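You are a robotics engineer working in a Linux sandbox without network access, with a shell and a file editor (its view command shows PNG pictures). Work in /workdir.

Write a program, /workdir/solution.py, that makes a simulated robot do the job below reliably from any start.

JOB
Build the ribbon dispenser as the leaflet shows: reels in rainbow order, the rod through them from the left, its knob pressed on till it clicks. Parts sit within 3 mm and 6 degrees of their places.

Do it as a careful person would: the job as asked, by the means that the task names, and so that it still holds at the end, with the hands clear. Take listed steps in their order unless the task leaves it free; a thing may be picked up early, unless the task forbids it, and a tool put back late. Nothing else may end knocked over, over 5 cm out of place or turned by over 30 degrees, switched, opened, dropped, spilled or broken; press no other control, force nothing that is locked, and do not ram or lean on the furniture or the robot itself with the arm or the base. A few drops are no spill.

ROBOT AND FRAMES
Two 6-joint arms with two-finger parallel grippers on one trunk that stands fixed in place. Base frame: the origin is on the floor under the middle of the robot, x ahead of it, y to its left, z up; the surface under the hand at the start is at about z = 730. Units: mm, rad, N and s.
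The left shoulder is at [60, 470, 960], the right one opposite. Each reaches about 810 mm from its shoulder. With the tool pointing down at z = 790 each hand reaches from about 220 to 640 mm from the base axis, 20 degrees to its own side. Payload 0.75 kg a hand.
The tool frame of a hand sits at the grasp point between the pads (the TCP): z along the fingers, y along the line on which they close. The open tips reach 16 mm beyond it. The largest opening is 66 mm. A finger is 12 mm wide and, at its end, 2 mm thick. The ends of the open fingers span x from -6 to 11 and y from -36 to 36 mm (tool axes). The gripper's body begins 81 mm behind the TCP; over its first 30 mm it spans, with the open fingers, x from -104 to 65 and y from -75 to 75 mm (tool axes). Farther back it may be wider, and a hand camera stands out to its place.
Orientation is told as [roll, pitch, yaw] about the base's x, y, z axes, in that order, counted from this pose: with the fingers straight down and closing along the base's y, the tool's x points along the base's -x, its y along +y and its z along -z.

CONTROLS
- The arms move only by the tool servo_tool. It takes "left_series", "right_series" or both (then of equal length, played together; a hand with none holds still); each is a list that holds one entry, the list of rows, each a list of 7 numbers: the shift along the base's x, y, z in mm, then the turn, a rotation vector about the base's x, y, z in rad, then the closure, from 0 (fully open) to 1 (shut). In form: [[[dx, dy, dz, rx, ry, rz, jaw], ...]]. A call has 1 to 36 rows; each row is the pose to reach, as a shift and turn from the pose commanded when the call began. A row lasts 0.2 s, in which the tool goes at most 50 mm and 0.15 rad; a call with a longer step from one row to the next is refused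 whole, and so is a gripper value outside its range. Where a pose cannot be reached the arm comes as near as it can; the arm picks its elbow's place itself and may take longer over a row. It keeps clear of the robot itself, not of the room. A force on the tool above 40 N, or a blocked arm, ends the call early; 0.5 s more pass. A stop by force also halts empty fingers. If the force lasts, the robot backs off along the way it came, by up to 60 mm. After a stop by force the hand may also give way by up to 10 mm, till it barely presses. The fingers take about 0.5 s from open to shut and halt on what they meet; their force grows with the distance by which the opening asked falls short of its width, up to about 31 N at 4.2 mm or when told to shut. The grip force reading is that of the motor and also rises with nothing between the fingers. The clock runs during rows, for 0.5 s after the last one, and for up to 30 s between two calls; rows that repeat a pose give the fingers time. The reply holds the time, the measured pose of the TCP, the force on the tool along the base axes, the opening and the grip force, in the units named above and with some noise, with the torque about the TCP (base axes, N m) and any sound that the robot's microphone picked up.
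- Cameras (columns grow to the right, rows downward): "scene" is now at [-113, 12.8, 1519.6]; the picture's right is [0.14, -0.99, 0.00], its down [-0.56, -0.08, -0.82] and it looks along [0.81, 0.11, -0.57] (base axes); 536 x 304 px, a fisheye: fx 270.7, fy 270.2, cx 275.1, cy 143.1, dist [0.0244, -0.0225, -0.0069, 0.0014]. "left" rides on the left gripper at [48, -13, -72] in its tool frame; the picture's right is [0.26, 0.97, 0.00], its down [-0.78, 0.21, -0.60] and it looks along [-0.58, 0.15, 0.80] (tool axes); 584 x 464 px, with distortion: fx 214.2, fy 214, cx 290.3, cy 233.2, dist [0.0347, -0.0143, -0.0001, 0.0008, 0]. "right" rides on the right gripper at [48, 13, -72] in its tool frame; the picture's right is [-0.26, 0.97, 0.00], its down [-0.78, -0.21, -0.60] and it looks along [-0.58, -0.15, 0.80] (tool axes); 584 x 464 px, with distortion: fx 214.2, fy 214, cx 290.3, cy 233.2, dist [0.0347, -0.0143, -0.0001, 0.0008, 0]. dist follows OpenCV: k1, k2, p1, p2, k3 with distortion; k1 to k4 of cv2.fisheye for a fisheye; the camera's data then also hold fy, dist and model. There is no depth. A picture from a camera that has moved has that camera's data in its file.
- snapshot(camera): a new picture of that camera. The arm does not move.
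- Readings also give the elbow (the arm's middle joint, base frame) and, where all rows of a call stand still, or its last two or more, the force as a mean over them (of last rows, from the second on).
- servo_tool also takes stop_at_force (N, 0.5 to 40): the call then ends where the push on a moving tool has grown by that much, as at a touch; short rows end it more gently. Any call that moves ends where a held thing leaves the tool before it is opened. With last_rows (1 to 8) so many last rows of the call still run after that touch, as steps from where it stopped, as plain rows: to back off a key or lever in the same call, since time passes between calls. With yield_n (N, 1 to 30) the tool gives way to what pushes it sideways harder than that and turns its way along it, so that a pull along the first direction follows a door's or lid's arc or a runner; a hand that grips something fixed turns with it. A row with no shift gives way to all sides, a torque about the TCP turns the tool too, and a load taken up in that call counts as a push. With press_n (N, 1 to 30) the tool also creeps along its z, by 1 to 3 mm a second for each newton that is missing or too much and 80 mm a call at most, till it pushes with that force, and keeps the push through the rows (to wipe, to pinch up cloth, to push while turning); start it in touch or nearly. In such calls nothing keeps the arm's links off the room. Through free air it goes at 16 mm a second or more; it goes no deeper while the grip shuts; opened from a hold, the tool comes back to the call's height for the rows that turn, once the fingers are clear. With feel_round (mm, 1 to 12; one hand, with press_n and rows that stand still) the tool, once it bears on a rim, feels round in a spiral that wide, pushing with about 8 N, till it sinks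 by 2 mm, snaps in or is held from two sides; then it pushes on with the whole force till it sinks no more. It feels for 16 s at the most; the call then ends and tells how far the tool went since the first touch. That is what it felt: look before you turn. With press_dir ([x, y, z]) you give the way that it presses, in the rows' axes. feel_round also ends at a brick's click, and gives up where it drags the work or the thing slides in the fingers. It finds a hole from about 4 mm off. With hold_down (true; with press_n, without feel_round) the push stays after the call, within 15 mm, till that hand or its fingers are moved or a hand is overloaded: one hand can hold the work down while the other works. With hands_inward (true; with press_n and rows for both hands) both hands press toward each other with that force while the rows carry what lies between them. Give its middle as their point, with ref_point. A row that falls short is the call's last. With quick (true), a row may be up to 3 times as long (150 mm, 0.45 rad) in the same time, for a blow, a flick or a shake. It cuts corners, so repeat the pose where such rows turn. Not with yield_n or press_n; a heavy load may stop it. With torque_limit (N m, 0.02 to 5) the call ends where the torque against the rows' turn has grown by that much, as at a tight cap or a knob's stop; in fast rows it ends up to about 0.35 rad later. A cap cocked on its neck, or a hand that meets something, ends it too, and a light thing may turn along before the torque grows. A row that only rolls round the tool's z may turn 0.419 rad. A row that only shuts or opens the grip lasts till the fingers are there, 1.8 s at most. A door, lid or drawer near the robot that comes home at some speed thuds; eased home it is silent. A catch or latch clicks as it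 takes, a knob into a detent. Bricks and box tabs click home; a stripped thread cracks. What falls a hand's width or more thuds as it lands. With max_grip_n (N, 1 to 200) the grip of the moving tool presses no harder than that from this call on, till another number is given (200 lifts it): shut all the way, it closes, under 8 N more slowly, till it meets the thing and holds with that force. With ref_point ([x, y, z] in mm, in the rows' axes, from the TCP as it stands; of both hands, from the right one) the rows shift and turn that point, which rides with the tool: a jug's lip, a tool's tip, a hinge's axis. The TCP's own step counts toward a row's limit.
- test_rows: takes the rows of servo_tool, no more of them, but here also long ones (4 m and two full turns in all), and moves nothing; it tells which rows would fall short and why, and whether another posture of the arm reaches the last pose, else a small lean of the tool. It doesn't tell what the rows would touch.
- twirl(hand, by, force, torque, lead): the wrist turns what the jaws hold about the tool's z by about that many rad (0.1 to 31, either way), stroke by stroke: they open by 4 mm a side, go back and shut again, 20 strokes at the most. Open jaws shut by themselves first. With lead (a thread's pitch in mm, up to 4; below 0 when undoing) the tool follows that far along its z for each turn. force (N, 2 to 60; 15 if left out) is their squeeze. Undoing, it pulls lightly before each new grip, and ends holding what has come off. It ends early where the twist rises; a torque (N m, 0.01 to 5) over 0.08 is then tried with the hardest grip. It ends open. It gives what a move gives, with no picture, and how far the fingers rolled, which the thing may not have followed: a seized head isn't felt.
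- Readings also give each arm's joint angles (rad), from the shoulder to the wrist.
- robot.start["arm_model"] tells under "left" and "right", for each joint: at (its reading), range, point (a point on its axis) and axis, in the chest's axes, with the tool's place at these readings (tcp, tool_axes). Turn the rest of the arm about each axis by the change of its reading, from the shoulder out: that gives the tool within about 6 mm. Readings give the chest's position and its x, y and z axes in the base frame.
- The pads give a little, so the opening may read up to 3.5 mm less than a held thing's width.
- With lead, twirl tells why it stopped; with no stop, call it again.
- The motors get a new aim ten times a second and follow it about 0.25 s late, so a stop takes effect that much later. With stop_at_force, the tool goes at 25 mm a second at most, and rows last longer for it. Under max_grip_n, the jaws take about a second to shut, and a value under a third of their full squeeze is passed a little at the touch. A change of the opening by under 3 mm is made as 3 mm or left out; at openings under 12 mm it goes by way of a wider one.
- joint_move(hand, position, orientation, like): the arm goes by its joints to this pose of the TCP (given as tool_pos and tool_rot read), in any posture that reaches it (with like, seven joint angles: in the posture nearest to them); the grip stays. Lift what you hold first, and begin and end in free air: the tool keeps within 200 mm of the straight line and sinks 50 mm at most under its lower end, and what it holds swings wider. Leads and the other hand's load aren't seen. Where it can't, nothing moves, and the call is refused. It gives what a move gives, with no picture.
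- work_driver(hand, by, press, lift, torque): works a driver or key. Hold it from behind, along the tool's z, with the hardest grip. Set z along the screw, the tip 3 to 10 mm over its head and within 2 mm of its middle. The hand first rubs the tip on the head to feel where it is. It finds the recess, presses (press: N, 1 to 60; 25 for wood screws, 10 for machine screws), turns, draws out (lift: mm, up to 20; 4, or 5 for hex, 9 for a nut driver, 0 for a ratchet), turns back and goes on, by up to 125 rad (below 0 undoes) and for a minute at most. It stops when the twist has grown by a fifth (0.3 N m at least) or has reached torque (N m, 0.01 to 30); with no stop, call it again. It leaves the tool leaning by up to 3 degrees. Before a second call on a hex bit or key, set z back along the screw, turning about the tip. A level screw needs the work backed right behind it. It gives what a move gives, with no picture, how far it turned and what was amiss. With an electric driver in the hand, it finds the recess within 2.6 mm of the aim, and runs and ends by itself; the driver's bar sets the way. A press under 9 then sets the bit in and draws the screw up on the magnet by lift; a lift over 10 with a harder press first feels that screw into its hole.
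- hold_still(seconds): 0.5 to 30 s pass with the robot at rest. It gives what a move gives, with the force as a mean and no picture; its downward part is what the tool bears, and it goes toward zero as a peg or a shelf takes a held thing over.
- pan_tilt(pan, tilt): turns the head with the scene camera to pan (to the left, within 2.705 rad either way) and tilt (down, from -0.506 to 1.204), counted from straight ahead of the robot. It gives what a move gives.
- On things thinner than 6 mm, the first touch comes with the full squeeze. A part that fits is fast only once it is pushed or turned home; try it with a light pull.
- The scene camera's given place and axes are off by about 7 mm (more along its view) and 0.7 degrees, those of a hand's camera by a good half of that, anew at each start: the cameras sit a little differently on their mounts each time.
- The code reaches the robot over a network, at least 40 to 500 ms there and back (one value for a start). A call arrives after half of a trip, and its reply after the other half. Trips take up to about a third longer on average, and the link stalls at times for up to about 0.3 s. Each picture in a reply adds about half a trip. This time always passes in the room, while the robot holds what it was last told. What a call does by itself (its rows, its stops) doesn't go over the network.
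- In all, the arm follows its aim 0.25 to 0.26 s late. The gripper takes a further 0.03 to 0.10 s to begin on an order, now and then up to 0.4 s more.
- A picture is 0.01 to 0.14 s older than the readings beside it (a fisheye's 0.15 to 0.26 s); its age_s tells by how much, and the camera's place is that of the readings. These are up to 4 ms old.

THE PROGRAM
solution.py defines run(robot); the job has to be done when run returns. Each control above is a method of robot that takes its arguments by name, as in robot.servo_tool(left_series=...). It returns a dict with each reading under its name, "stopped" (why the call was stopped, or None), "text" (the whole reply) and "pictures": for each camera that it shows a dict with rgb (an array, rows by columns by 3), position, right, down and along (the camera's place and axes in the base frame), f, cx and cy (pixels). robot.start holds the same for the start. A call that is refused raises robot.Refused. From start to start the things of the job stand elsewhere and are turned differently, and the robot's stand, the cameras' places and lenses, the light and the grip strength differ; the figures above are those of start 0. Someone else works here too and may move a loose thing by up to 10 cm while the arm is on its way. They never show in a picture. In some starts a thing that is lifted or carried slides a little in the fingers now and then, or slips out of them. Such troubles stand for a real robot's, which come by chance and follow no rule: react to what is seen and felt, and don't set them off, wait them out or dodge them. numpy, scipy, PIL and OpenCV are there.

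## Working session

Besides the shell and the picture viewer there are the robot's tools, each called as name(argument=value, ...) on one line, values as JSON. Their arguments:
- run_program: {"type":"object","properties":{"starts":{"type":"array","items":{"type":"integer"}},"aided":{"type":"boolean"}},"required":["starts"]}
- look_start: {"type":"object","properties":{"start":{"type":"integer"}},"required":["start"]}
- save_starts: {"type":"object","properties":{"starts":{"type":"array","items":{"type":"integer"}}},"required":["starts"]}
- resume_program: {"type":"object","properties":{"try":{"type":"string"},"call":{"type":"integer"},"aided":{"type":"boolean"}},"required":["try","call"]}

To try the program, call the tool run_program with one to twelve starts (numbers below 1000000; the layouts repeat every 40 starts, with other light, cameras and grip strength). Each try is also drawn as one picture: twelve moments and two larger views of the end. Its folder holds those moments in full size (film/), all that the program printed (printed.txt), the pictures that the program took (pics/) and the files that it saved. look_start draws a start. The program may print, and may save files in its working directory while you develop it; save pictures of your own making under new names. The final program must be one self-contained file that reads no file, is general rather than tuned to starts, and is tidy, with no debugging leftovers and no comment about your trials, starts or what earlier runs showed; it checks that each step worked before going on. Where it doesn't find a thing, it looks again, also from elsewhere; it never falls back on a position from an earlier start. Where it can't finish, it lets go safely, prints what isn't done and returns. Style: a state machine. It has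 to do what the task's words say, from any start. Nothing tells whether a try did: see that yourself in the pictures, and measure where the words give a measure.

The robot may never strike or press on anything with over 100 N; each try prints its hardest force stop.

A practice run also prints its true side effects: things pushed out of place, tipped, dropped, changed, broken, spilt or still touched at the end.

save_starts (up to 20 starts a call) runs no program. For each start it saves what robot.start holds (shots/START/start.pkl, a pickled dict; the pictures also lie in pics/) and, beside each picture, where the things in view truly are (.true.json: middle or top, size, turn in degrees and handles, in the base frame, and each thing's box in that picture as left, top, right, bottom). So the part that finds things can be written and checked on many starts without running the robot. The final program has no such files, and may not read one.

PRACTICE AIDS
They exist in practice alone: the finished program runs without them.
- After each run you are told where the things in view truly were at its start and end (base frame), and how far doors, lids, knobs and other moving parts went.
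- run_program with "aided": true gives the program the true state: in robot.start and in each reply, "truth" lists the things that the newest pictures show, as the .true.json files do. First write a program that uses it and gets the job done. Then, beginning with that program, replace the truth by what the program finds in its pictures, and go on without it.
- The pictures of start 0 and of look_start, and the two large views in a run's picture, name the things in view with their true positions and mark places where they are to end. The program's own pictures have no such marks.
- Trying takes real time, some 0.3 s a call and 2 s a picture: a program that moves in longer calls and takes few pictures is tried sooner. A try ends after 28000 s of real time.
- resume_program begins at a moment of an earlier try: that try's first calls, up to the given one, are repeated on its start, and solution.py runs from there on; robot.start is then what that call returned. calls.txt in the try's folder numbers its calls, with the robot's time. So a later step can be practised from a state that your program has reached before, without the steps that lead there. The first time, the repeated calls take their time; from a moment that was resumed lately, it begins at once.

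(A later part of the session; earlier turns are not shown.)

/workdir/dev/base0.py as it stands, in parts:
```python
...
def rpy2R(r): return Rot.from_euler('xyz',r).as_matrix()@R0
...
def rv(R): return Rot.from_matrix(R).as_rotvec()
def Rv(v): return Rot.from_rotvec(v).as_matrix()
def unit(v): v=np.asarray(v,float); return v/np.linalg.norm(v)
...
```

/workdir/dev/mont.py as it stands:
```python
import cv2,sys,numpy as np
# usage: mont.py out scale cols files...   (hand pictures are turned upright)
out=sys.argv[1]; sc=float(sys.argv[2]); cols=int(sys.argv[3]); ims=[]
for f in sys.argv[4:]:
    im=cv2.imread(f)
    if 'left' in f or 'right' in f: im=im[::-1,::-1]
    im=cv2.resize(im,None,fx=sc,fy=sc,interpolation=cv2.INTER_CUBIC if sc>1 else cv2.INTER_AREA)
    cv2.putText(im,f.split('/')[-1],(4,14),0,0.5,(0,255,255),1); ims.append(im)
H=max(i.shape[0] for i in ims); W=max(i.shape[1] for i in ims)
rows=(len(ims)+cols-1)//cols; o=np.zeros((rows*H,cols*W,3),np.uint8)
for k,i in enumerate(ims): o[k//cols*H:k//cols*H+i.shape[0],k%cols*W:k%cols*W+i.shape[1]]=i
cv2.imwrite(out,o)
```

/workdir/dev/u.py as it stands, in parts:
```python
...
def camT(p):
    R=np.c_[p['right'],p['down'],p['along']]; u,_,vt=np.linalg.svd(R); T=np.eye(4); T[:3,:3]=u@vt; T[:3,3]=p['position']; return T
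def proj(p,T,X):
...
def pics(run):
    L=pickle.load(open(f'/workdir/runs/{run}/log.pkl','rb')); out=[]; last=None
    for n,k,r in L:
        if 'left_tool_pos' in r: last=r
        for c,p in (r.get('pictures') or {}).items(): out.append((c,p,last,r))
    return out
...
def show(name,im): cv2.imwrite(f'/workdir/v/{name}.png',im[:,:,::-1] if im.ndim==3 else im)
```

run_program(starts=[23], aided=true)

```text
start 23: the program ran to its end; ended at 509 s after 280 calls; force stops 0; side effects: none; picture: runs/005_start23/film.png
truly, at the start (base frame, mm): end cheek middle [475.0, 310.0, 777.0], turned -90.0 degrees; end cheek middle [475.0, 230.0, 777.0], turned -90.0 degrees; red satin reel middle [475.0, -240.0, 763.0], turned 8.0 degrees; orange satin reel middle [375.0, -300.0, 763.0], turned 10.0 degrees; yellow satin reel middle [375.0, -180.0, 763.0], turned 14.0 degrees; green satin reel middle [475.0, -180.0, 763.0], turned 10.0 degrees; blue satin reel middle [375.0, -240.0, 763.0], turned 12.0 degrees; purple satin reel middle [475.0, -300.0, 763.0], turned 7.0 degrees; reel rod middle [304.0, 267.0, 753.0], turned 0.0 degrees; tie rail middle [318.0, 8.0, 741.0], turned -96.0 degrees; rod knob middle [271.0, -240.0, 747.0], turned 180.0 degrees; dispenser base middle [400.0, 0.0, 752.0], turned -90.0 degrees; ribbon project board middle [370.0, 20.0, 741.0], turned -90.0 degrees; folded yellow t-shirt middle [405.0, -505.0, 761.0], turned -89.0 degrees; folded yellow t-shirt middle [415.0, -501.0, 740.0], turned -91.0 degrees; dispenser leaflet middle [717.0, 53.0, 863.0], turned -91.0 degrees
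truly, at the end (base frame, mm): end cheek middle [475.0, 310.0, 777.0], turned -90.0 degrees; end cheek middle [475.0, 230.0, 777.0], turned -90.0 degrees; red satin reel middle [475.0, -240.0, 763.0], turned 8.0 degrees; orange satin reel middle [375.0, -300.0, 763.0], turned 10.0 degrees; yellow satin reel middle [375.0, -180.0, 763.0], turned 14.0 degrees; green satin reel middle [475.0, -180.0, 763.0], turned 10.0 degrees; blue satin reel middle [375.0, -240.0, 763.0], turned 12.0 degrees; purple satin reel middle [475.0, -300.0, 763.0], turned 7.0 degrees; reel rod middle [304.0, 267.0, 753.0], turned 0.0 degrees; tie rail middle [318.0, 8.0, 741.0], turned -96.0 degrees; rod knob middle [271.0, -240.0, 747.0], turned 180.0 degrees; folded yellow t-shirt middle [405.0, -505.0, 761.0], turned -89.0 degrees; folded yellow t-shirt middle [415.0, -501.0, 740.0], turned -91.0 degrees; ribbon project board middle [370.0, 20.0, 741.0], turned -90.0 degrees; dispenser base middle [400.0, 0.0, 752.0], turned -90.0 degrees
5, -0.583] w 66.0
264 servo_tool dt 3.03 None []
    right cmd [318.  -59.4 900. ] err [-1.1 -1.6 14.7] [-1.7 -0.2  0.4] F [-4.6, -6.8, -1.5] q [1.107, 0.89, 0.0, 0.733, -0.258, 1.984, 2.62] w 66.0
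265 servo_tool dt 0.85 None []
    right cmd [318.  -59.4 812.8] err [-1.1 -1.4 16.6] [-1.4 -0.5  0.3] F [-1.0, -1.3, 1.7] q [1.107, 0.962, 0.0, 0.878, -0.239, 1.766, 2.681] w 66.0
266 snapshot dt 0.57 None ['right']
267 servo_tool dt 0.81 None []
    right cmd [318.  -59.4 900. ] err [-2.6 -3.2  0.2] [-3.2  0.9  0.2] F [0.6, 0.7, -2.1] q [1.105, 0.92, 0.0, 0.733, -0.25, 1.986, 2.623] w 66.0
268 servo_tool dt 3.15 None []
    right cmd [ 318.  -100.6  900. ] err [-2.8 -3.5 13.9] [-0.   1.2 -0.1] F [-2.4, -3.5, 0.1] q [0.808, 0.195, 0.0, 1.913, 0.532, 0.744, -1.103] w 66.0
269 servo_tool dt 1.08 None []
    right cmd [ 318.  -100.6  812.8] err [-0.4  0.2 19.7] [0.6 0.9 0.3] F [0.2, 0.7, 2.4] q [0.808, 0.37, 0.0, 1.983, 0.742, 0.541, -1.363] w 66.0
270 snapshot dt 0.58 None ['right']
271 servo_tool dt 0.79 None []
    right cmd [ 318.  -100.6  900. ] err [-3.1 -3.   4.5] [-0.8  2.2  0. ] F [-0.1, 0.4, -3.1] q [0.806, 0.22, 0.0, 1.908, 0.536, 0.749, -1.103] w 66.0
272 servo_tool dt 2.56 None []
    right cmd [314.3 -76.1 900. ] err [-1.1 -2.2 13.8] [-1.1 -0.6  0.4] F [-2.5, -4.8, -1.2] q [1.124, 0.51, 0.0, 1.363, -0.304, 1.393, 1.988] w 66.0
273 servo_tool dt 0.96 None []
    right cmd [314.3 -76.1 808. ] err [-0.4 -0.1 17.5] [-0.4 -0.8  0.1] F [1.3, 1.7, 1.2] q [1.122, 0.635, 0.0, 1.463, -0.321, 1.171, 2.066] w 66.0
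274 snapshot dt 0.56 None ['right']
275 servo_tool dt 0.74 None []
    right cmd [314.3 -76.1 900. ] err [-1.1 -3.6  0.6] [-2.6 -0.   0.2] F [1.0, -0.5, -3.0] q [1.122, 0.541, 0.0, 1.361, -0.304, 1.395, 1.99] w 66.0
276 servo_tool dt 1.74 None []
    right cmd [314.3 -83.9 900. ] err [ 0.  -0.8  6.1] [-0.7  0.6  0.1] F [3.2, 4.5, -0.7] q [1.014, 0.274, 0.0, 1.761, -0.08, 0.829, 0.258] w 66.0
277 servo_tool dt 0.82 None []
    right cmd [314.3 -83.9 808. ] err [ 0.8  1.2 17.7] [ 0.8 -0.   0.1] F [0.4, 0.1, 0.6] q [1.012, 0.414, 0.0, 1.862, -0.101, 0.562, 0.286] w 66.0
278 snapshot dt 0.62 None ['right']
279 servo_tool dt 0.72 None []
    right cmd [314.3 -83.9 900. ] err [-1.1 -5.5  3.9] [-1.1  1.   0.1] F [-0.1, 0.3, -2.6] q [1.009, 0.269, 0.0, 1.777, -0.075, 0.831, 0.251] w 66.0
280 servo_tool dt 1.25 None []
    right cmd [ 330. -330.  960.] err [ 0.7  2.9 15.9] [0.2 0.  0.1] F [3.3, 1.5, 0.6] q [0.483, -0.131, 0.0, 2.007, 0.003, 1.265, 0.48] w 66.0
```

```bash
cd /workdir; P=runs/005_start23/pics; ls $P/*.png | wc -l; F=($(ls $P/*.png | tail -n +4)); python3 dev/mont.py v/a.png 0.42 6 ${F[@]:0:36};  python3 dev/mont.py v/b.png 0.42 6 ${F[@]:36:36}
```

```text
72
```

View /workdir/v/a.png

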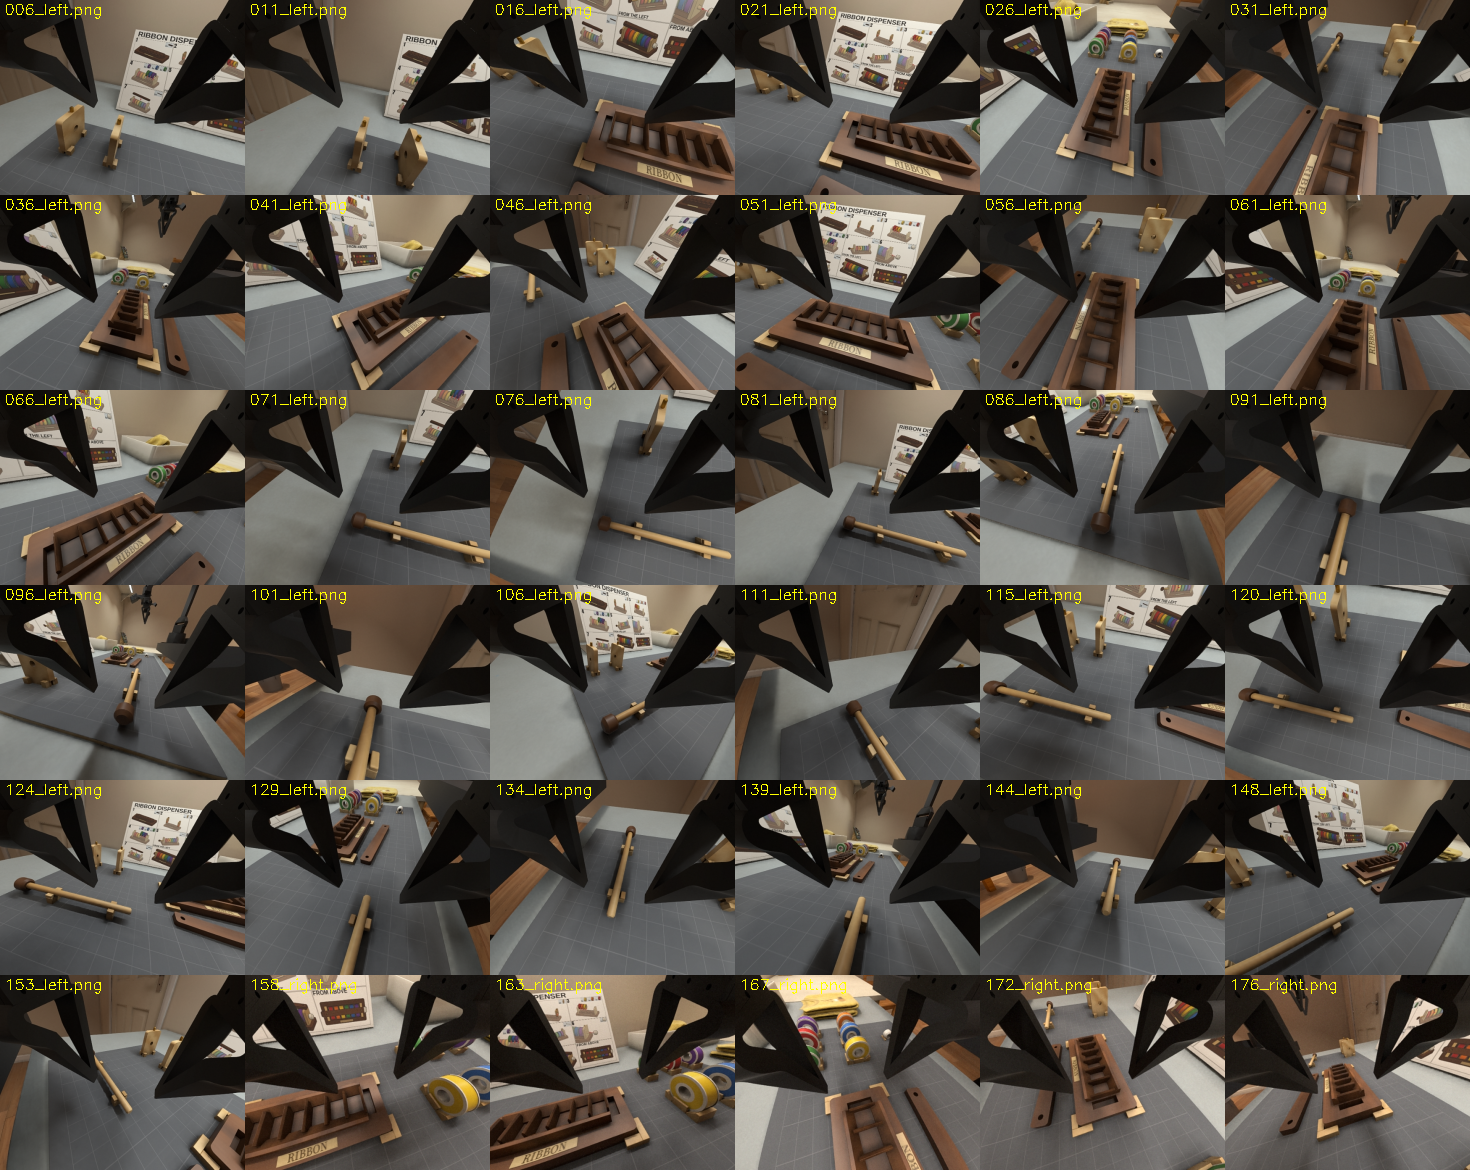

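View /workdir/v/b.png

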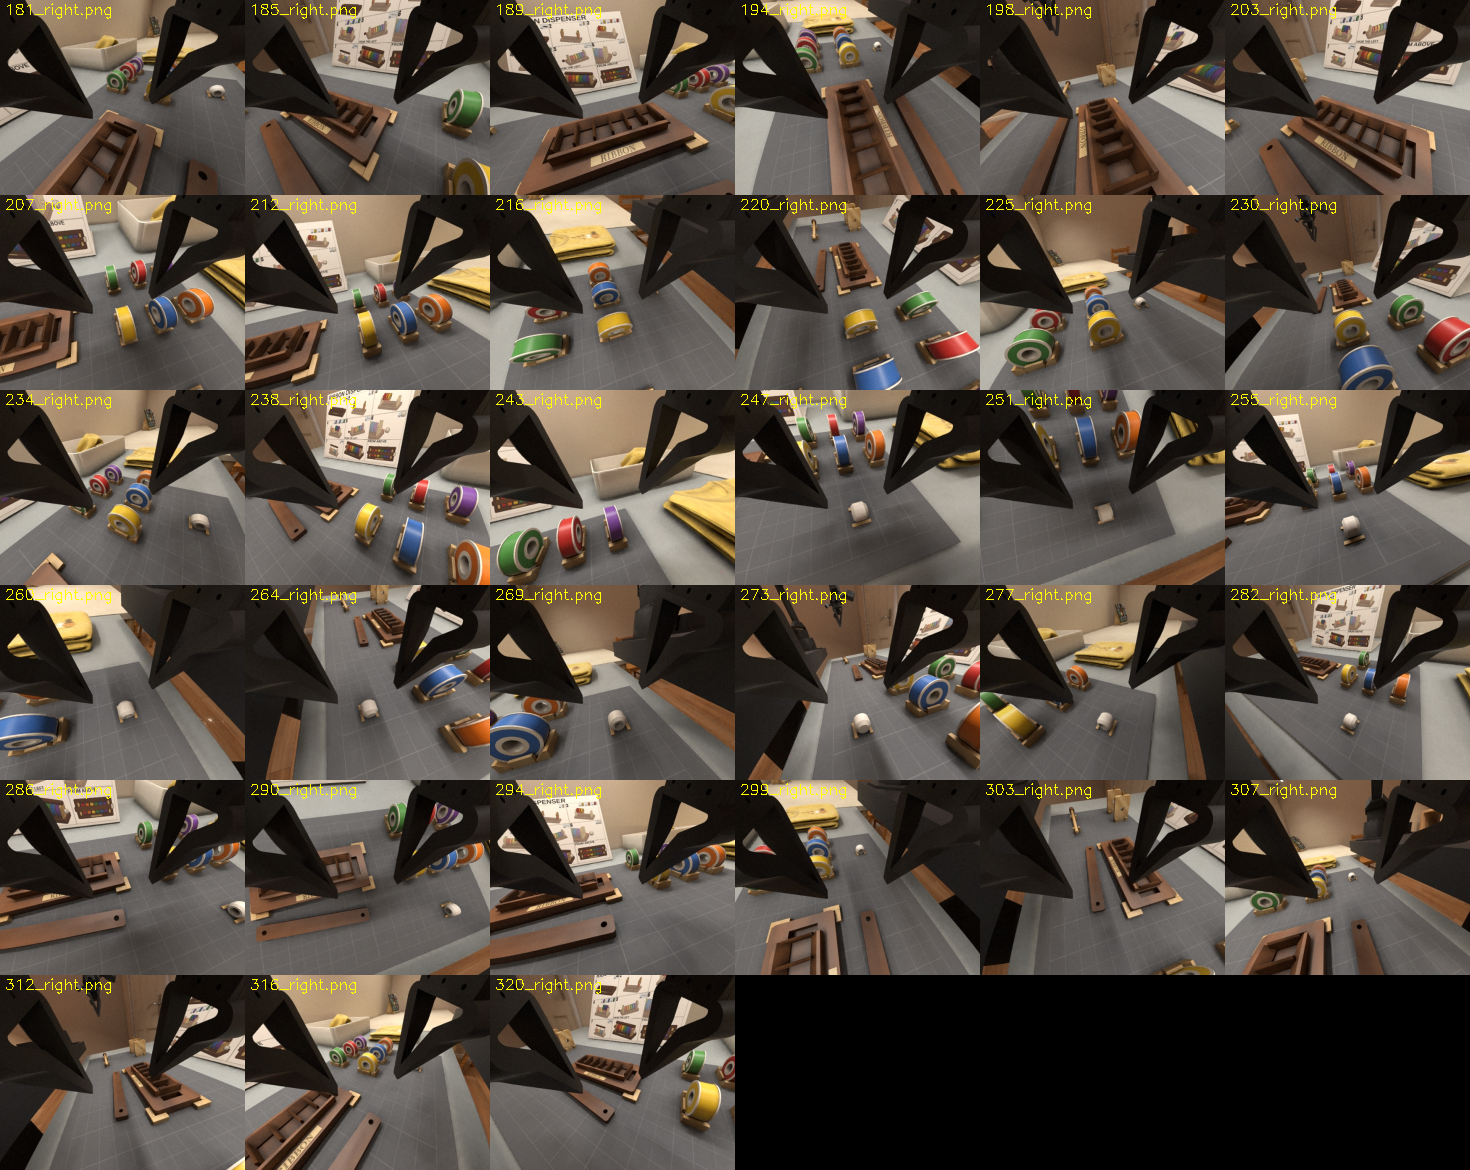

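```bash
cd /workdir; cat > dev/crop.py <<'EOF'
import cv2,sys,numpy as np
# usage: crop.py out cols size gamma dir file:x,y,half ...  (x,y in the upright picture)
out=sys.argv[1]; cols=int(sys.argv[2]); S=int(sys.argv[3]); g=float(sys.argv[4]); D=sys.argv[5]; ims=[]
for a in sys.argv[6:]:
    f,c=a.split(':'); x,y,r=map(int,c.split(','))
    im=cv2.imread(f'{D}/{f}.png')
    if 'scene' not in f: im=im[::-1,::-1]
    im=cv2.copyMakeBorder(im,300,300,300,300,0)[300+y-r:300+y+r,300+x-r:300+x+r]
    im=cv2.resize(im,(S,S),interpolation=cv2.INTER_CUBIC); im=(255*(im/255.)**g).astype(np.uint8)
    cv2.putText(im,f,(4,14),0,0.5,(0,255,255),1); ims.append(im)
rows=(len(ims)+cols-1)//cols; o=np.zeros((rows*S,cols*S,3),np.uint8)
for k,i in enumerate(ims): o[k//cols*S:k//cols*S+S,k%cols*S:k%cols*S+S]=i
cv2.imwrite(out,o)
EOF
python3 dev/crop.py v/a.png 3 480 0.6 runs/005_start23/pics 016_left:330,330,110 026_left:310,320,110 172_right:310,300,100 036_left:300,320,90 203_right:430,320,120 194_right:300,300,120; python3 dev/crop.py v/b.png 4 360 0.6 runs/005_start23/pics 006_left:170,310,75 011_left:400,380,80 056_left:420,85,65 096_left:90,150,100 163_right:490,280,70 225_right:290,320,65 269_right:300,325,40 273_right:300,330,40 255_right:305,335,40 247_right:300,290,40 139_left:290,340,70 096_left:300,300,55
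```

```text
(no output)
```

View /workdir/v/a.png

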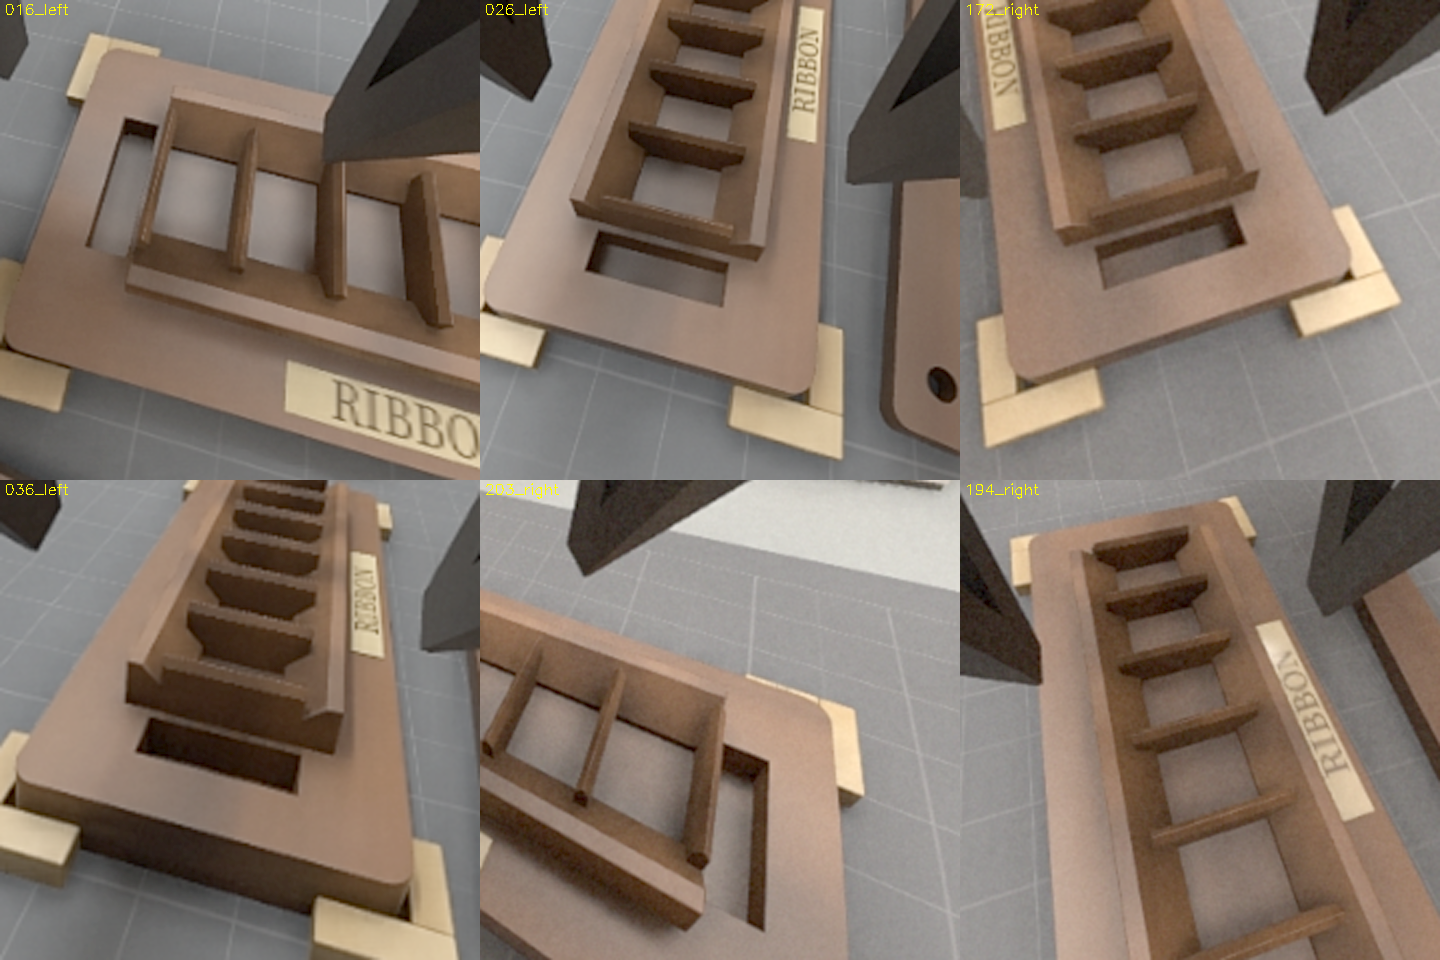

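View /workdir/v/b.png

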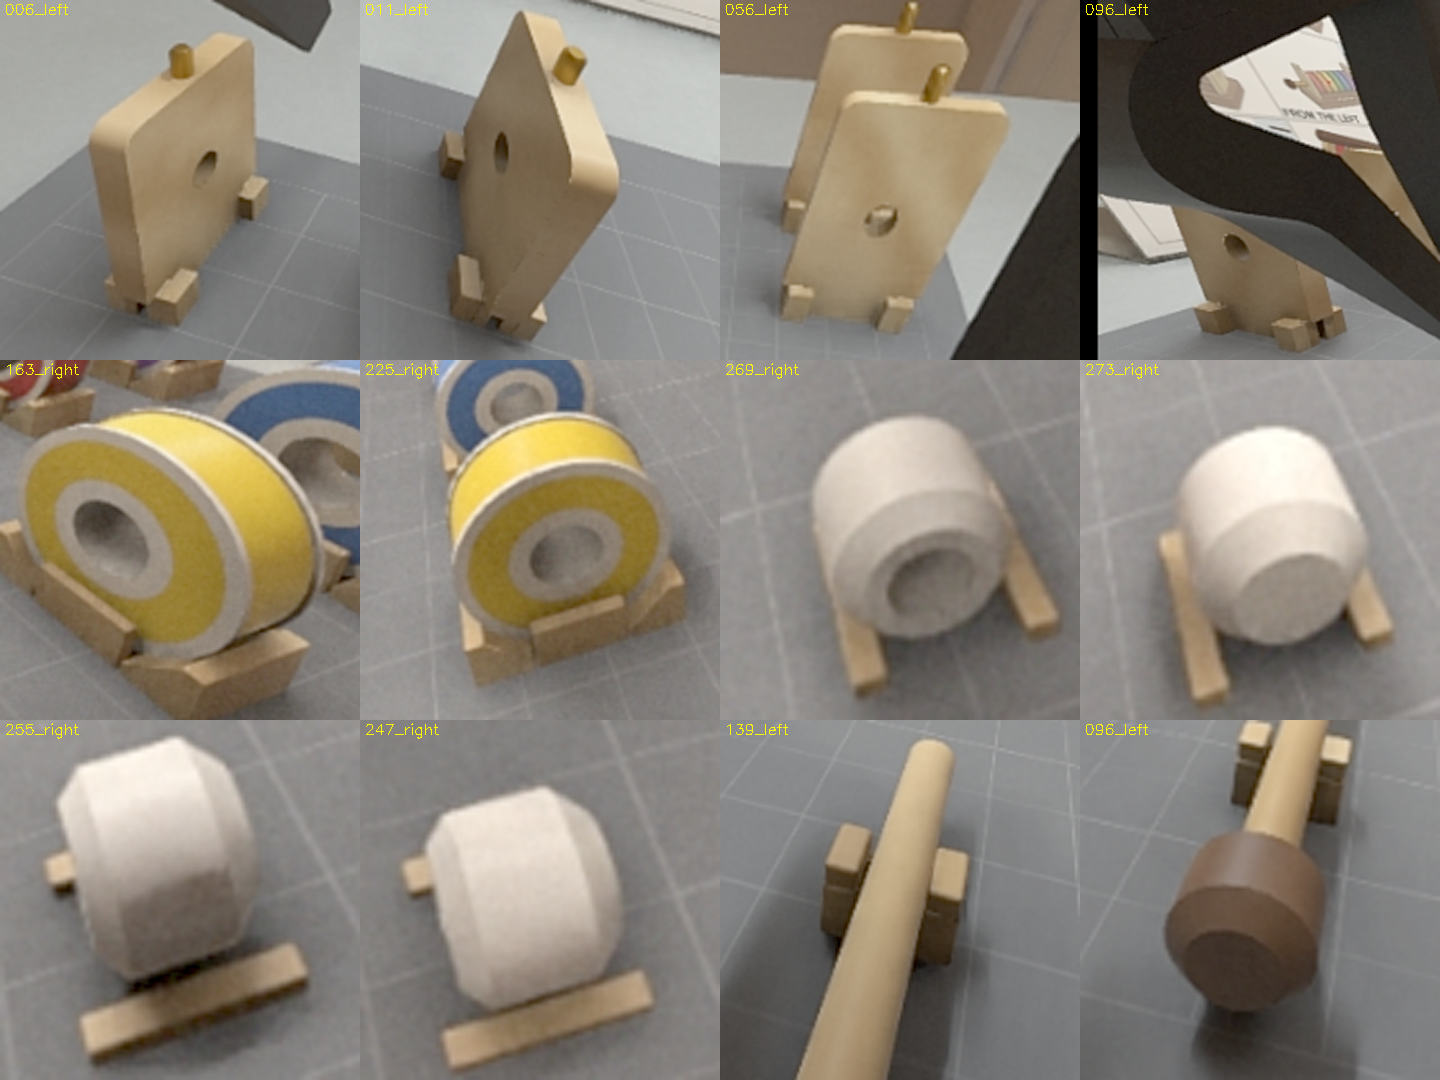

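```bash
cd /workdir/dev; cat > loc0.py <<'EOF'
from u import *
def tf(R=np.eye(3),p=(0,0,0)):
    T=np.eye(4);T[:3,:3]=R;T[:3,3]=p;return T
def seg(a,b,step=4):
    a=np.array(a,float);b=np.array(b,float);n=max(1,int(np.linalg.norm(b-a)/step)); t=(np.arange(n)+.5)/n
    return a+t[:,None]*(b-a),np.tile(unit(b-a),(n,1))
def cat(L): return np.vstack([l[0] for l in L]),np.vstack([l[1] for l in L])
GX=np.arange(-170,111,20.); GY=np.arange(-320,361,20.)
grid=cat([seg((x,-320,0),(x,360,0),5) for x in GX]+[seg((-170,y,0),(110,y,0),5) for y in GY])
edge=cat([seg((130,-340,0),(130,380,0)),seg((-190,-340,0),(-190,380,0)),seg((-190,-340,0),(130,-340,0)),seg((-190,380,0),(130,380,0))])
def prof(p,T,X,D,R,img,tw=2.5):
    uv=proj(p,T,X); t=proj(p,T,X+D*.5)-uv; t/=np.linalg.norm(t,axis=1)[:,None]+1e-9; n=np.c_[-t[:,1],t[:,0]]
    s=np.arange(-R,R+.1,.5); a=np.linspace(-tw,tw,5)
    P=(uv[:,None,None]+s[None,:,None,None]*n[:,None,None]+a[None,None,:,None]*t[:,None,None]).astype(np.float32)
    v=cv2.remap(img,P[...,0].reshape(len(X),-1),P[...,1].reshape(len(X),-1),cv2.INTER_LINEAR).reshape(len(X),len(s),5,-1).mean(2)
    return uv,n,s,v
from scipy.ndimage import gaussian_filter1d as g1
def matmask(p):
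    im=cv2.GaussianBlur(p['rgb'].astype(np.float32),(0,0),1.2); mx=im.max(2); mn=im.min(2)
    m=((mx-mn)/mx<0.17)&(mx>42)
    g=np.log(im.mean(2)+5); gg=np.hypot(cv2.Sobel(g,5,1,0),cv2.Sobel(g,5,0,1))/8
    m&=gg<0.045
    return cv2.erode(m.astype(np.uint8),np.ones((5,5),np.uint8))
def inview(p,T,X):
    Y=(X-T[:3,3])@T[:3,:3]; uv=proj(p,T,X)
    return (Y[:,2]>20)&(np.hypot(Y[:,0],Y[:,1])<1.85*Y[:,2])&(uv[:,0]>5)&(uv[:,0]<578)&(uv[:,1]>5)&(uv[:,1]<458),uv
def step(T,d):
    T=T.copy(); T[:3,:3]=Rv(d[3:])@T[:3,:3]; T[:3,3]+=d[:3]; return T
def gridmeas(p,T,R,img,mm):
    X,D=grid; ok,uv=inview(p,T,X); X=X[ok];D=D[ok];uv=uv[ok]
    N=np.cross(D,[0,0,1.]); t=proj(p,T,X+D)-uv; t/=np.linalg.norm(t,axis=1)[:,None]; e=proj(p,T,X+N*2)-uv; gap=np.abs(t[:,0]*e[:,1]-t[:,1]*e[:,0])*10
    ok=(gap>7)&(mm[uv[:,1].astype(int),uv[:,0].astype(int)]>0); X=X[ok];D=D[ok];gap=gap[ok]
    uv,n,s,v=prof(p,T,X,D,R+3,img); r=-g1(v[...,0],2.2,axis=1,order=2)*4
    r[:,np.abs(s)>R]=-1; r[np.abs(s)[None]>gap[:,None]*.5]=-1
    k=np.clip(r.argmax(1),1,len(s)-2); i=np.arange(len(k)); a,b,c=r[i,k-1],r[i,k],r[i,k+1]
    off=s[k]+.25*(a-c)/(a-2*b+c-1e-9); ok=(b>0.006)&(a>-1)&(c>-1)
    return X[ok],D[ok],n[ok],(uv+off[:,None]*n)[ok],np.clip(b[ok]/0.02,0,1.5),len(X)
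def fit(p,T,Rs=(9,6,4,3,2,2),img=None,mm=None):
    T0=T
    for R in Rs:
        X,D,n,m,w,tot=gridmeas(p,T,R,img,mm)
        if len(X)<20: return T,0,0
        for it in range(4):
            uv=proj(p,T,X); r=((m-uv)*n).sum(1)
            J=np.stack([((proj(p,step(T,e*h),X)-uv)*n).sum(1)/h for e,h in zip(np.eye(6),[.01]*3+[1e-4]*3)],1)
            W=w**2/(1+(r/(R*.2))**2)**2
            Pr=np.diag([1/8**2]*3+[1/.06**2]*3)*(R*.2)**2*5; d0=np.r_[T0[:3,3]-T[:3,3],rv(T0[:3,:3]@T[:3,:3].T)]
            T=step(T,np.linalg.solve(J.T@(J*W[:,None])+Pr,J.T@(W*r)+Pr@d0))
    return T,(w*np.exp(-(r/.5)**2)).sum(),tot
def locate(p,T,n=25,seed=0):
    img=np.log(p['rgb'].astype(np.float32).mean(2)+8); mm=matmask(p); rng=np.random.default_rng(seed); res=[]
    for k in range(n):
        d=rng.normal(size=6)*[3,3,3,.03,.03,.03]*(k>0)
        T1,sc,tot=fit(p,step(T,d),img=img,mm=mm); res.append((sc,tot,T1))
    res.sort(key=lambda x:-x[0]); return res
if __name__=='__main__':
    O=np.array([400,0,736.]); out={}
    for i,(c,p,last,_) in enumerate(pics('005_start23')):
        if c=='scene': continue
        T=camT(p); T[:3,3]-=O; res=locate(p,T,12); sc,tot,T1=res[0]
        d=T1[:3,3]-T[:3,3]; T1[:2,3]-=np.round(d[:2]/20)*20; d=T1[:3,3]-T[:3,3]
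        out[i]=T1
        Rt=rpy2R(last[c+'_tool_rot'])
        print(i,c,int(sc),tot,[int(r[0]) for r in res[1:4]],d,np.degrees(rv(T1[:3,:3]@T[:3,:3].T)),'tool',np.degrees(Rt.T@rv(T1[:3,:3]@T[:3,:3].T)))
    pickle.dump(out,open('loc5.pkl','wb'))
EOF
time python3 loc0.py
```

```text
1 right 541 1026 [540, 514, 514] [-2.77 -0.32  1.25] [ 0.68  1.08 -1.  ] tool [-0.7   1.09  0.98]
2 left 1219 1792 [1219, 1218, 1218] [-4.4   2.37  2.37] [-3.16 -0.19 -2.19] tool [ 3.14 -0.24  2.22]
3 left 524 500 [524, 524, 524] [-5.5   2.    0.79] [-1.6  -0.48 -2.03] tool [ 2.38 -0.47  1.01]
4 left 288 277 [288, 288, 288] [-4.84  2.37  0.37] [-1.44 -1.14 -1.85] tool [ 2.15 -1.12  0.94]
5 left 538 611 [538, 538, 538] [-3.51  1.53  1.54] [-2.93 -0.64 -1.73] tool [ 2.94 -0.63  1.72]
6 left 497 709 [497, 497, 497] [-6.35  1.16  1.18] [-1.46  0.63 -2.12] tool [2.31 0.64 1.14]
7 left 626 842 [625, 625, 623] [ 1.2  -1.53 -0.8 ] [-2.98 -0.19 -1.72] tool [-0.17 -2.94  1.78]
8 left 835 1087 [835, 835, 835] [-6.53 -2.75  3.79] [-2.68 -0.53 -1.67] tool [0.56 2.7  1.63]
9 left 485 668 [478, 478, 478] [3.71 0.63 0.86] [-1.73 -2.43 -0.11] tool [-2.07 -1.69  1.32]
10 left 521 666 [520, 520, 520] [0.04 0.62 1.13] [-2.28 -1.11 -1.35] tool [ 1.16 -2.39  1.09]
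11 left 670 830 [669, 669, 661] [-7.7  -0.56  2.13] [-2.33  0.66 -2.28] tool [1.79 2.15 1.8 ]
12 left 435 597 [435, 435, 435] [-5.64  1.37  1.67] [-1.5   0.75 -2.37] tool [2.45 0.77 1.34]
13 left 802 1124 [802, 802, 802] [-6.91 -2.75  3.98] [-2.8  -0.2  -1.98] tool [0.27 2.82 1.94]
14 left 450 572 [449, 449, 449] [ 3.5  -0.35  1.23] [-2.22 -2.11 -0.26] tool [-1.71 -2.2   1.3 ]
15 left 511 634 [511, 511, 511] [-0.18  0.45  1.48] [-2.43 -0.73 -1.64] tool [ 1.6  -2.23  1.26]
16 left 405 522 [405, 405, 405] [-2.76  2.19 -0.6 ] [-2.12 -1.8  -1.1 ] tool [ 2.14 -1.78  1.1 ]
17 left 627 652 [627, 627, 627] [-3.25  3.43 -2.08] [-3.14 -1.97 -0.71] tool [ 2.55 -1.93  2.  ]
18 left 424 631 [420, 420, 419] [-8.42  0.5   0.69] [-1.35  0.76 -1.74] tool [2.03 0.77 0.85]
19 left 804 1229 [804, 804, 803] [ 0.81 -1.09 -1.42] [-1.96 -1.51 -0.97] tool [-1.5  -1.94  1.03]
20 left 275 267 [275, 275, 275] [-5.34 -1.55  2.19] [-1.72 -1.84 -1.1 ] tool [1.86 1.73 1.05]
21 left 534 816 [531, 530, 530] [ 1.85  4.86 -1.03] [ 0.65 -2.73  0.09] tool [-2.42  0.66  1.26]
22 left 225 220 [225, 225, 145] [-9.04 -4.52 -0.4 ] [-2.63  0.93 -1.29] tool [-0.17  2.65  1.55]
23 left 530 778 [530, 529, 529] [0.87 4.15 0.  ] [-0.22 -2.44 -0.41] tool [-1.38 -1.85  0.91]
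24 left 304 372 [304, 304, 304] [-8.43 -1.42  1.04] [-2.16  0.04 -1.59] tool [1.88 1.61 1.03]
25 left 848 1019 [848, 848, 848] [-3.25  0.84  1.27] [-2.77 -0.8  -1.31] tool [ 2.79 -0.78  1.28]
26 left 1184 1181 [1184, 1184, 1184] [-2.66  2.33 -0.01] [-3.72 -1.24 -0.67] tool [ 3.08 -1.22  2.2 ]
27 left 640 834 [628, 628, 628] [-8.76  0.68  0.64] [-1.13  1.3  -1.79] tool [1.86 1.32 0.99]
28 left 855 1082 [852, 851, 851] [ 0.44 -2.44 -1.21] [-2.65 -0.51 -1.14] tool [-0.5  -2.63  1.19]
29 left 593 654 [593, 593, 593] [-6.18 -3.21  2.87] [-2.44 -0.87 -1.18] tool [0.89 2.45 1.14]
30 left 654 912 [654, 654, 653] [ 3.29  2.79 -0.07] [-0.27 -2.61  0.24] tool [-2.4  -0.24  1.08]
31 left 470 595 [470, 466, 457] [-9.2  -4.6   0.05] [-2.75  1.49 -1.42] tool [-0.59  2.77  1.94]
32 left 675 862 [675, 675, 675] [-0.29  0.02  0.61] [-2.06 -1.35 -1.01] tool [ 0.75 -2.4   0.87]
33 left 629 855 [621, 621, 620] [-8.73 -1.7   1.56] [-2.19  0.77 -1.7 ] tool [1.44 2.13 1.3 ]
34 right 409 496 [409, 409, 211] [-0.93 -0.72  0.9 ] [ 0.29  1.26 -1.26] tool [-0.29  1.25  1.27]
35 right 283 440 [282, 264, 264] [ 0.07 -1.49 -1.88] [ 0.29  0.76 -1.53] tool [0.49 0.75 1.48]
36 right 595 770 [595, 595, 595] [ 2.96  1.25 -0.45] [ 0.25  0.61 -1.27] tool [0.63 0.24 1.25]
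37 right 751 1112 [751, 751, 751] [ 1.07 -4.79 -0.02] [-0.3   1.32 -1.21] tool [-1.31  0.28  1.22]
38 right 534 822 [534, 534, 534] [ 1.25 -3.72 -1.3 ] [ 0.12  1.54 -0.86] tool [-0.92 -0.15  1.5 ]
39 right 581 753 [579, 579, 579] [ 0.32  0.44 -1.25] [ 0.37  0.64 -1.29] tool [0.59 0.71 1.16]
40 right 430 606 [430, 430, 430] [-0.74 -3.53 -0.79] [ 0.07  1.38 -1.3 ] tool [-0.59  0.9   1.56]
41 right 317 530 [274, 274, 101] [ 0.03 -2.07 -1.98] [ 0.33  0.88 -1.39] tool [0.39 0.88 1.38]
42 right 554 790 [553, 553, 553] [ 3.35  1.13 -0.56] [ 0.15  0.67 -1.09] tool [0.7  0.15 1.07]
43 right 445 742 [445, 445, 445] [ 1.52 -4.01 -1.71] [ 0.01  1.6  -0.79] tool [-1.01 -0.04  1.47]
44 right 457 629 [456, 456, 176] [-0.75 -3.4  -0.77] [ 0.01  1.42 -1.21] tool [-0.62  0.97  1.47]
45 right 487 572 [487, 487, 487] [-1.43 -0.53  0.93] [ 0.36  1.11 -1.42] tool [-0.35  1.11  1.42]
46 right 376 582 [376, 376, 376] [ 0.01 -1.35 -1.77] [ 0.31  0.59 -1.64] tool [0.54 0.58 1.58]
47 right 656 733 [655, 655, 655] [ 2.87  1.66 -0.44] [ 0.19  0.54 -1.41] tool [0.57 0.19 1.4 ]
48 right 810 1286 [809, 809, 809] [-0.   -4.4   0.18] [-0.29  1.2  -1.37] tool [-1.19  0.28  1.38]
49 right 526 654 [526, 526, 526] [ 2.13  0.99 -2.18] [ 0.01  0.25 -1.19] tool [0.8  0.01 0.91]
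50 right 494 836 [494, 494, 494] [ 0.97 -3.43 -1.32] [ 0.42  1.37 -0.92] tool [-0.74 -0.45  1.47]
51 right 633 718 [633, 633, 633] [ 0.32  0.69 -0.86] [ 0.37  0.55 -1.45] tool [0.58 0.64 1.34]
52 right 701 939 [701, 701, 701] [-1.17 -2.95 -0.65] [ 0.18  1.34 -1.36] tool [-0.62  0.79  1.64]
53 right 119 124 [119, 118, 118] [-0.84 -1.66 -1.55] [ 0.49  0.69 -1.63] tool [0.37 0.67 1.67]
54 right 513 594 [513, 513, 513] [-1.17 -0.43  0.79] [ 0.16  1.08 -1.63] tool [-0.14  1.07  1.64]
55 right 633 645 [633, 633, 633] [-0.6   0.37  2.9 ] [ 0.23  1.18 -1.52] tool [-0.84  1.17  1.28]
56 right 501 604 [500, 500, 500] [ 0.9  -1.7  -1.74] [ 0.29  0.12 -1.69] tool [0.59 0.11 1.61]
57 right 372 373 [372, 372, 372] [ 3.02  1.59 -0.75] [ 0.08  0.39 -1.6 ] tool [0.42 0.07 1.59]
58 right 794 1265 [794, 794, 794] [ 0.2  -4.41  0.41] [-0.43  1.12 -1.55] tool [-1.1   0.41  1.57]
59 right 281 303 [281, 281, 281] [ 2.27  0.58 -1.77] [-0.11  0.05 -1.41] tool [ 0.74 -0.12  1.2 ]
60 right 518 830 [518, 518, 518] [ 1.31 -2.13 -1.36] [ 0.36  1.27 -1.09] tool [-0.57 -0.38  1.57]
61 right 432 521 [430, 430, 430] [ 0.73  0.57 -1.44] [ 0.16  0.33 -1.56] tool [0.6  0.33 1.45]
62 right 502 620 [502, 502, 502] [-1.   -2.86 -0.57] [ 0.03  1.41 -1.44] tool [-0.53  0.94  1.7 ]
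63 right 710 829 [710, 710, 710] [-0.96 -0.46  0.69] [ 0.15  1.2  -1.4 ] tool [-0.13  1.19  1.4 ]
64 right 1018 1135 [1017, 1017, 1017] [-0.25 -0.83  3.34] [ 0.17  1.33 -1.08] tool [-0.61  1.33  0.91]
65 right 393 502 [393, 393, 393] [ 0.7  -1.65 -1.93] [ 0.21  0.67 -1.64] tool [0.62 0.66 1.53]
66 right 650 818 [650, 650, 650] [ 2.97  1.18 -0.67] [ 0.07  0.55 -1.37] tool [0.58 0.07 1.35]
67 right 878 1384 [878, 878, 878] [ 0.99 -4.72  0.08] [-0.48  1.26 -1.29] tool [-1.25  0.46  1.31]
68 right 548 761 [548, 548, 548] [ 2.63  0.64 -2.08] [-0.02  0.31 -1.  ] tool [ 0.76 -0.03  0.71]
69 right 587 975 [587, 587, 587] [ 1.08 -3.44 -1.23] [-0.01  1.55 -0.92] tool [-0.9  -0.01  1.56]
70 right 497 619 [497, 497, 497] [ 0.67  0.75 -1.33] [ 0.19  0.53 -1.36] tool [0.66 0.5  1.22]
71 right 700 859 [700, 700, 700] [-0.63 -3.28 -0.84] [-0.1   1.26 -1.42] tool [-0.35  0.94  1.62]
real	0m44.644s
user	0m40.696s
sys	0m2.154s
```

```bash
cd /workdir/dev; cat > sweep.py <<'EOF'
from loc0 import *
P=pics('005_start23'); LOC=pickle.load(open('loc5.pkl','rb'))
FM={}
for h in('left','right'):
    a=np.percentile([P[i][1]['rgb'].max(2) for i in LOC if P[i][0]==h],70,axis=0)
    FM[h]=cv2.dilate((a<62).astype(np.uint8),np.ones((7,7),np.uint8))
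def comp(axis,val,u0,u1,v0,v1,s,sel=None,maxd=200,mincos=0.3,side=1,ret=False,lab=True,g=0.7):
    # axis z: u=y (flipped), v=x (flipped); axis y: u=x, v=z(flipped); axis x: u=y flipped, v=z flipped
    us=np.arange(u0,u1,1/s); vs=np.arange(v1,v0,-1/s)
    if axis!='y': us=us[::-1]
    U,V=np.meshgrid(us,vs); C=np.full_like(U,val)
    X=np.stack({'z':(V,U,C),'y':(U,C,V),'x':(C,U,V)}[axis],-1); n=np.eye(3)['xyz'.index(axis)]*side
    c=X.reshape(-1,3).mean(0); ims=[]
    for i,T in LOC.items():
        if sel is not None and i not in sel: continue
        d=T[:3,3]-c
        if sel is None and(np.linalg.norm(d)>maxd or unit(d)@n<mincos): continue
        p=P[i][1]; ok,uv=inview(p,T,X.reshape(-1,3)); uv=uv.reshape(*U.shape,2).astype(np.float32); ok=ok.reshape(U.shape)
        im=cv2.remap(p['rgb'],uv[...,0],uv[...,1],cv2.INTER_CUBIC).astype(np.float32)
        ok&=cv2.remap(FM[P[i][0]],uv[...,0],uv[...,1],cv2.INTER_NEAREST)==0
        if ok.mean()<0.3: continue
        im[~ok]=np.nan; ims.append(im)
    import warnings; warnings.simplefilter('ignore')
    if ret: return np.array(ims)
    m=np.nan_to_num(np.nanmedian(ims,0)); m=(255*np.clip(m/np.percentile(m,99.5),0,1)**g).astype(np.uint8)
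    for k,u in enumerate(us):
        if abs(u/5-round(u/5))<0.1/s:
            big=round(u)%10==0; m[:12 if big else 6,k]=(0,255,255); m[-6:,k]=(0,255,255)
            if big: cv2.putText(m,str(round(u)),(k-8,24),0,0.38,(0,255,255),1)
            if big: m[::4,k]=(0,255,255)
    for k,v in enumerate(vs):
        if abs(v/5-round(v/5))<0.1/s:
            big=round(v)%10==0; m[k,:12 if big else 6]=(0,255,255)
            if big: cv2.putText(m,str(round(v)),(14,k+4),0,0.38,(0,255,255),1); m[k,::4]=(0,255,255)
    cv2.putText(m,f'{axis}={val} n={len(ims)}',(40,m.shape[0]-10),0,0.45,(255,255,0),1)
    return m
def tile(ims,cols):
    H=max(i.shape[0] for i in ims)+3; W=max(i.shape[1] for i in ims)+3
    o=np.zeros(((len(ims)+cols-1)//cols*H,cols*W,3),np.uint8)
    for k,i in enumerate(ims): o[k//cols*H:k//cols*H+i.shape[0],k%cols*W:k%cols*W+i.shape[1]]=i
    return o
def focus(axis,vals,*box,**k):
    out=[]
    for v in vals:
        a=comp(axis,v,*box,3,ret=True,**k); a=np.log(a.mean(-1)+5); gx=np.diff(a,axis=1)[:,:,:-1]; gy=np.diff(a,axis=2)[:,:-1]
        out.append(np.nanmean(np.nanmean(gx,0)**2+np.nanmean(gy,0)**2)*1e4)
    return dict(zip(np.round(vals,1).tolist(),np.round(out,2).tolist()))
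EOF
cat > t3.py <<'EOF'
from sweep import *
print('label',focus('z',np.arange(11,18,.5),-35,35,-45,-28))
print('bracket',focus('z',np.arange(4,11,.5),75,110,-55,-44))
print('slot',focus('z',np.arange(11,18,.5),76,90,-25,25))
print('div',focus('z',np.arange(24,35,1),-60,60,-12,12))
print('rail',focus('z',np.arange(22,34,1),-70,70,-30,-18))
EOF
python3 t3.py
```

```text
label {11.0: 34.70000076293945, 11.5: 33.630001068115234, 12.0: 38.540000915527344, 12.5: 45.970001220703125, 13.0: 47.66999816894531, 13.5: 41.779998779296875, 14.0: 41.29999923706055, 14.5: 51.290000915527344, 15.0: 67.91999816894531, 15.5: 87.56999969482422, 16.0: 117.77999877929688, 16.5: 159.5, 17.0: 159.9499969482422, 17.5: 107.37999725341797}
bracket {4.0: 30.979999542236328, 4.5: 28.68000030517578, 5.0: 31.65999984741211, 5.5: 36.75, 6.0: 45.16999816894531, 6.5: 60.2599983215332, 7.0: 88.41000366210938, 7.5: 119.3499984741211, 8.0: 119.22000122070312, 8.5: 88.9800033569336, 9.0: 60.470001220703125, 9.5: 44.790000915527344, 10.0: 38.86000061035156, 10.5: 36.150001525878906}
slot {11.0: 27.09000015258789, 11.5: 28.68000030517578, 12.0: 32.06999969482422, 12.5: 32.84000015258789, 13.0: 33.13999938964844, 13.5: 37.220001220703125, 14.0: 46.58000183105469, 14.5: 58.939998626708984, 15.0: 79.05999755859375, 15.5: 103.19999694824219, 16.0: 111.75, 16.5: 95.52999877929688, 17.0: 69.7300033569336, 17.5: 51.9900016784668}
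div {24: 19.549999237060547, 25: 18.389999389648438, 26: 14.850000381469727, 27: 13.029999732971191, 28: 12.420000076293945, 29: 13.130000114440918, 30: 12.760000228881836, 31: 15.65999984741211, 32: 15.180000305175781, 33: 13.100000381469727, 34: 10.520000457763672}
rail {22: 20.079999923706055, 23: 20.8799991607666, 24: 24.75, 25: 22.829999923706055, 26: 30.299999237060547, 27: 38.380001068115234, 28: 58.2599983215332, 29: 83.86000061035156, 30: 56.63999938964844, 31: 29.649999618530273, 32: 24.809999465942383, 33: 19.920000076293945}
```

```bash
cd /workdir/dev; cat > t3.py <<'EOF'
from sweep import *
show('a',tile([comp('z',16,40,110,-55,55,6),comp('z',7.8,40,110,-55,55,6),comp('z',29,10,80,-55,55,6),comp('z',16,-110,-40,-55,55,6),comp('z',16.7,-35,35,-55,55,6),comp('z',31.5,-80,-10,-55,55,6)],3))
EOF
python3 t3.py
```

```text
(no output)
```

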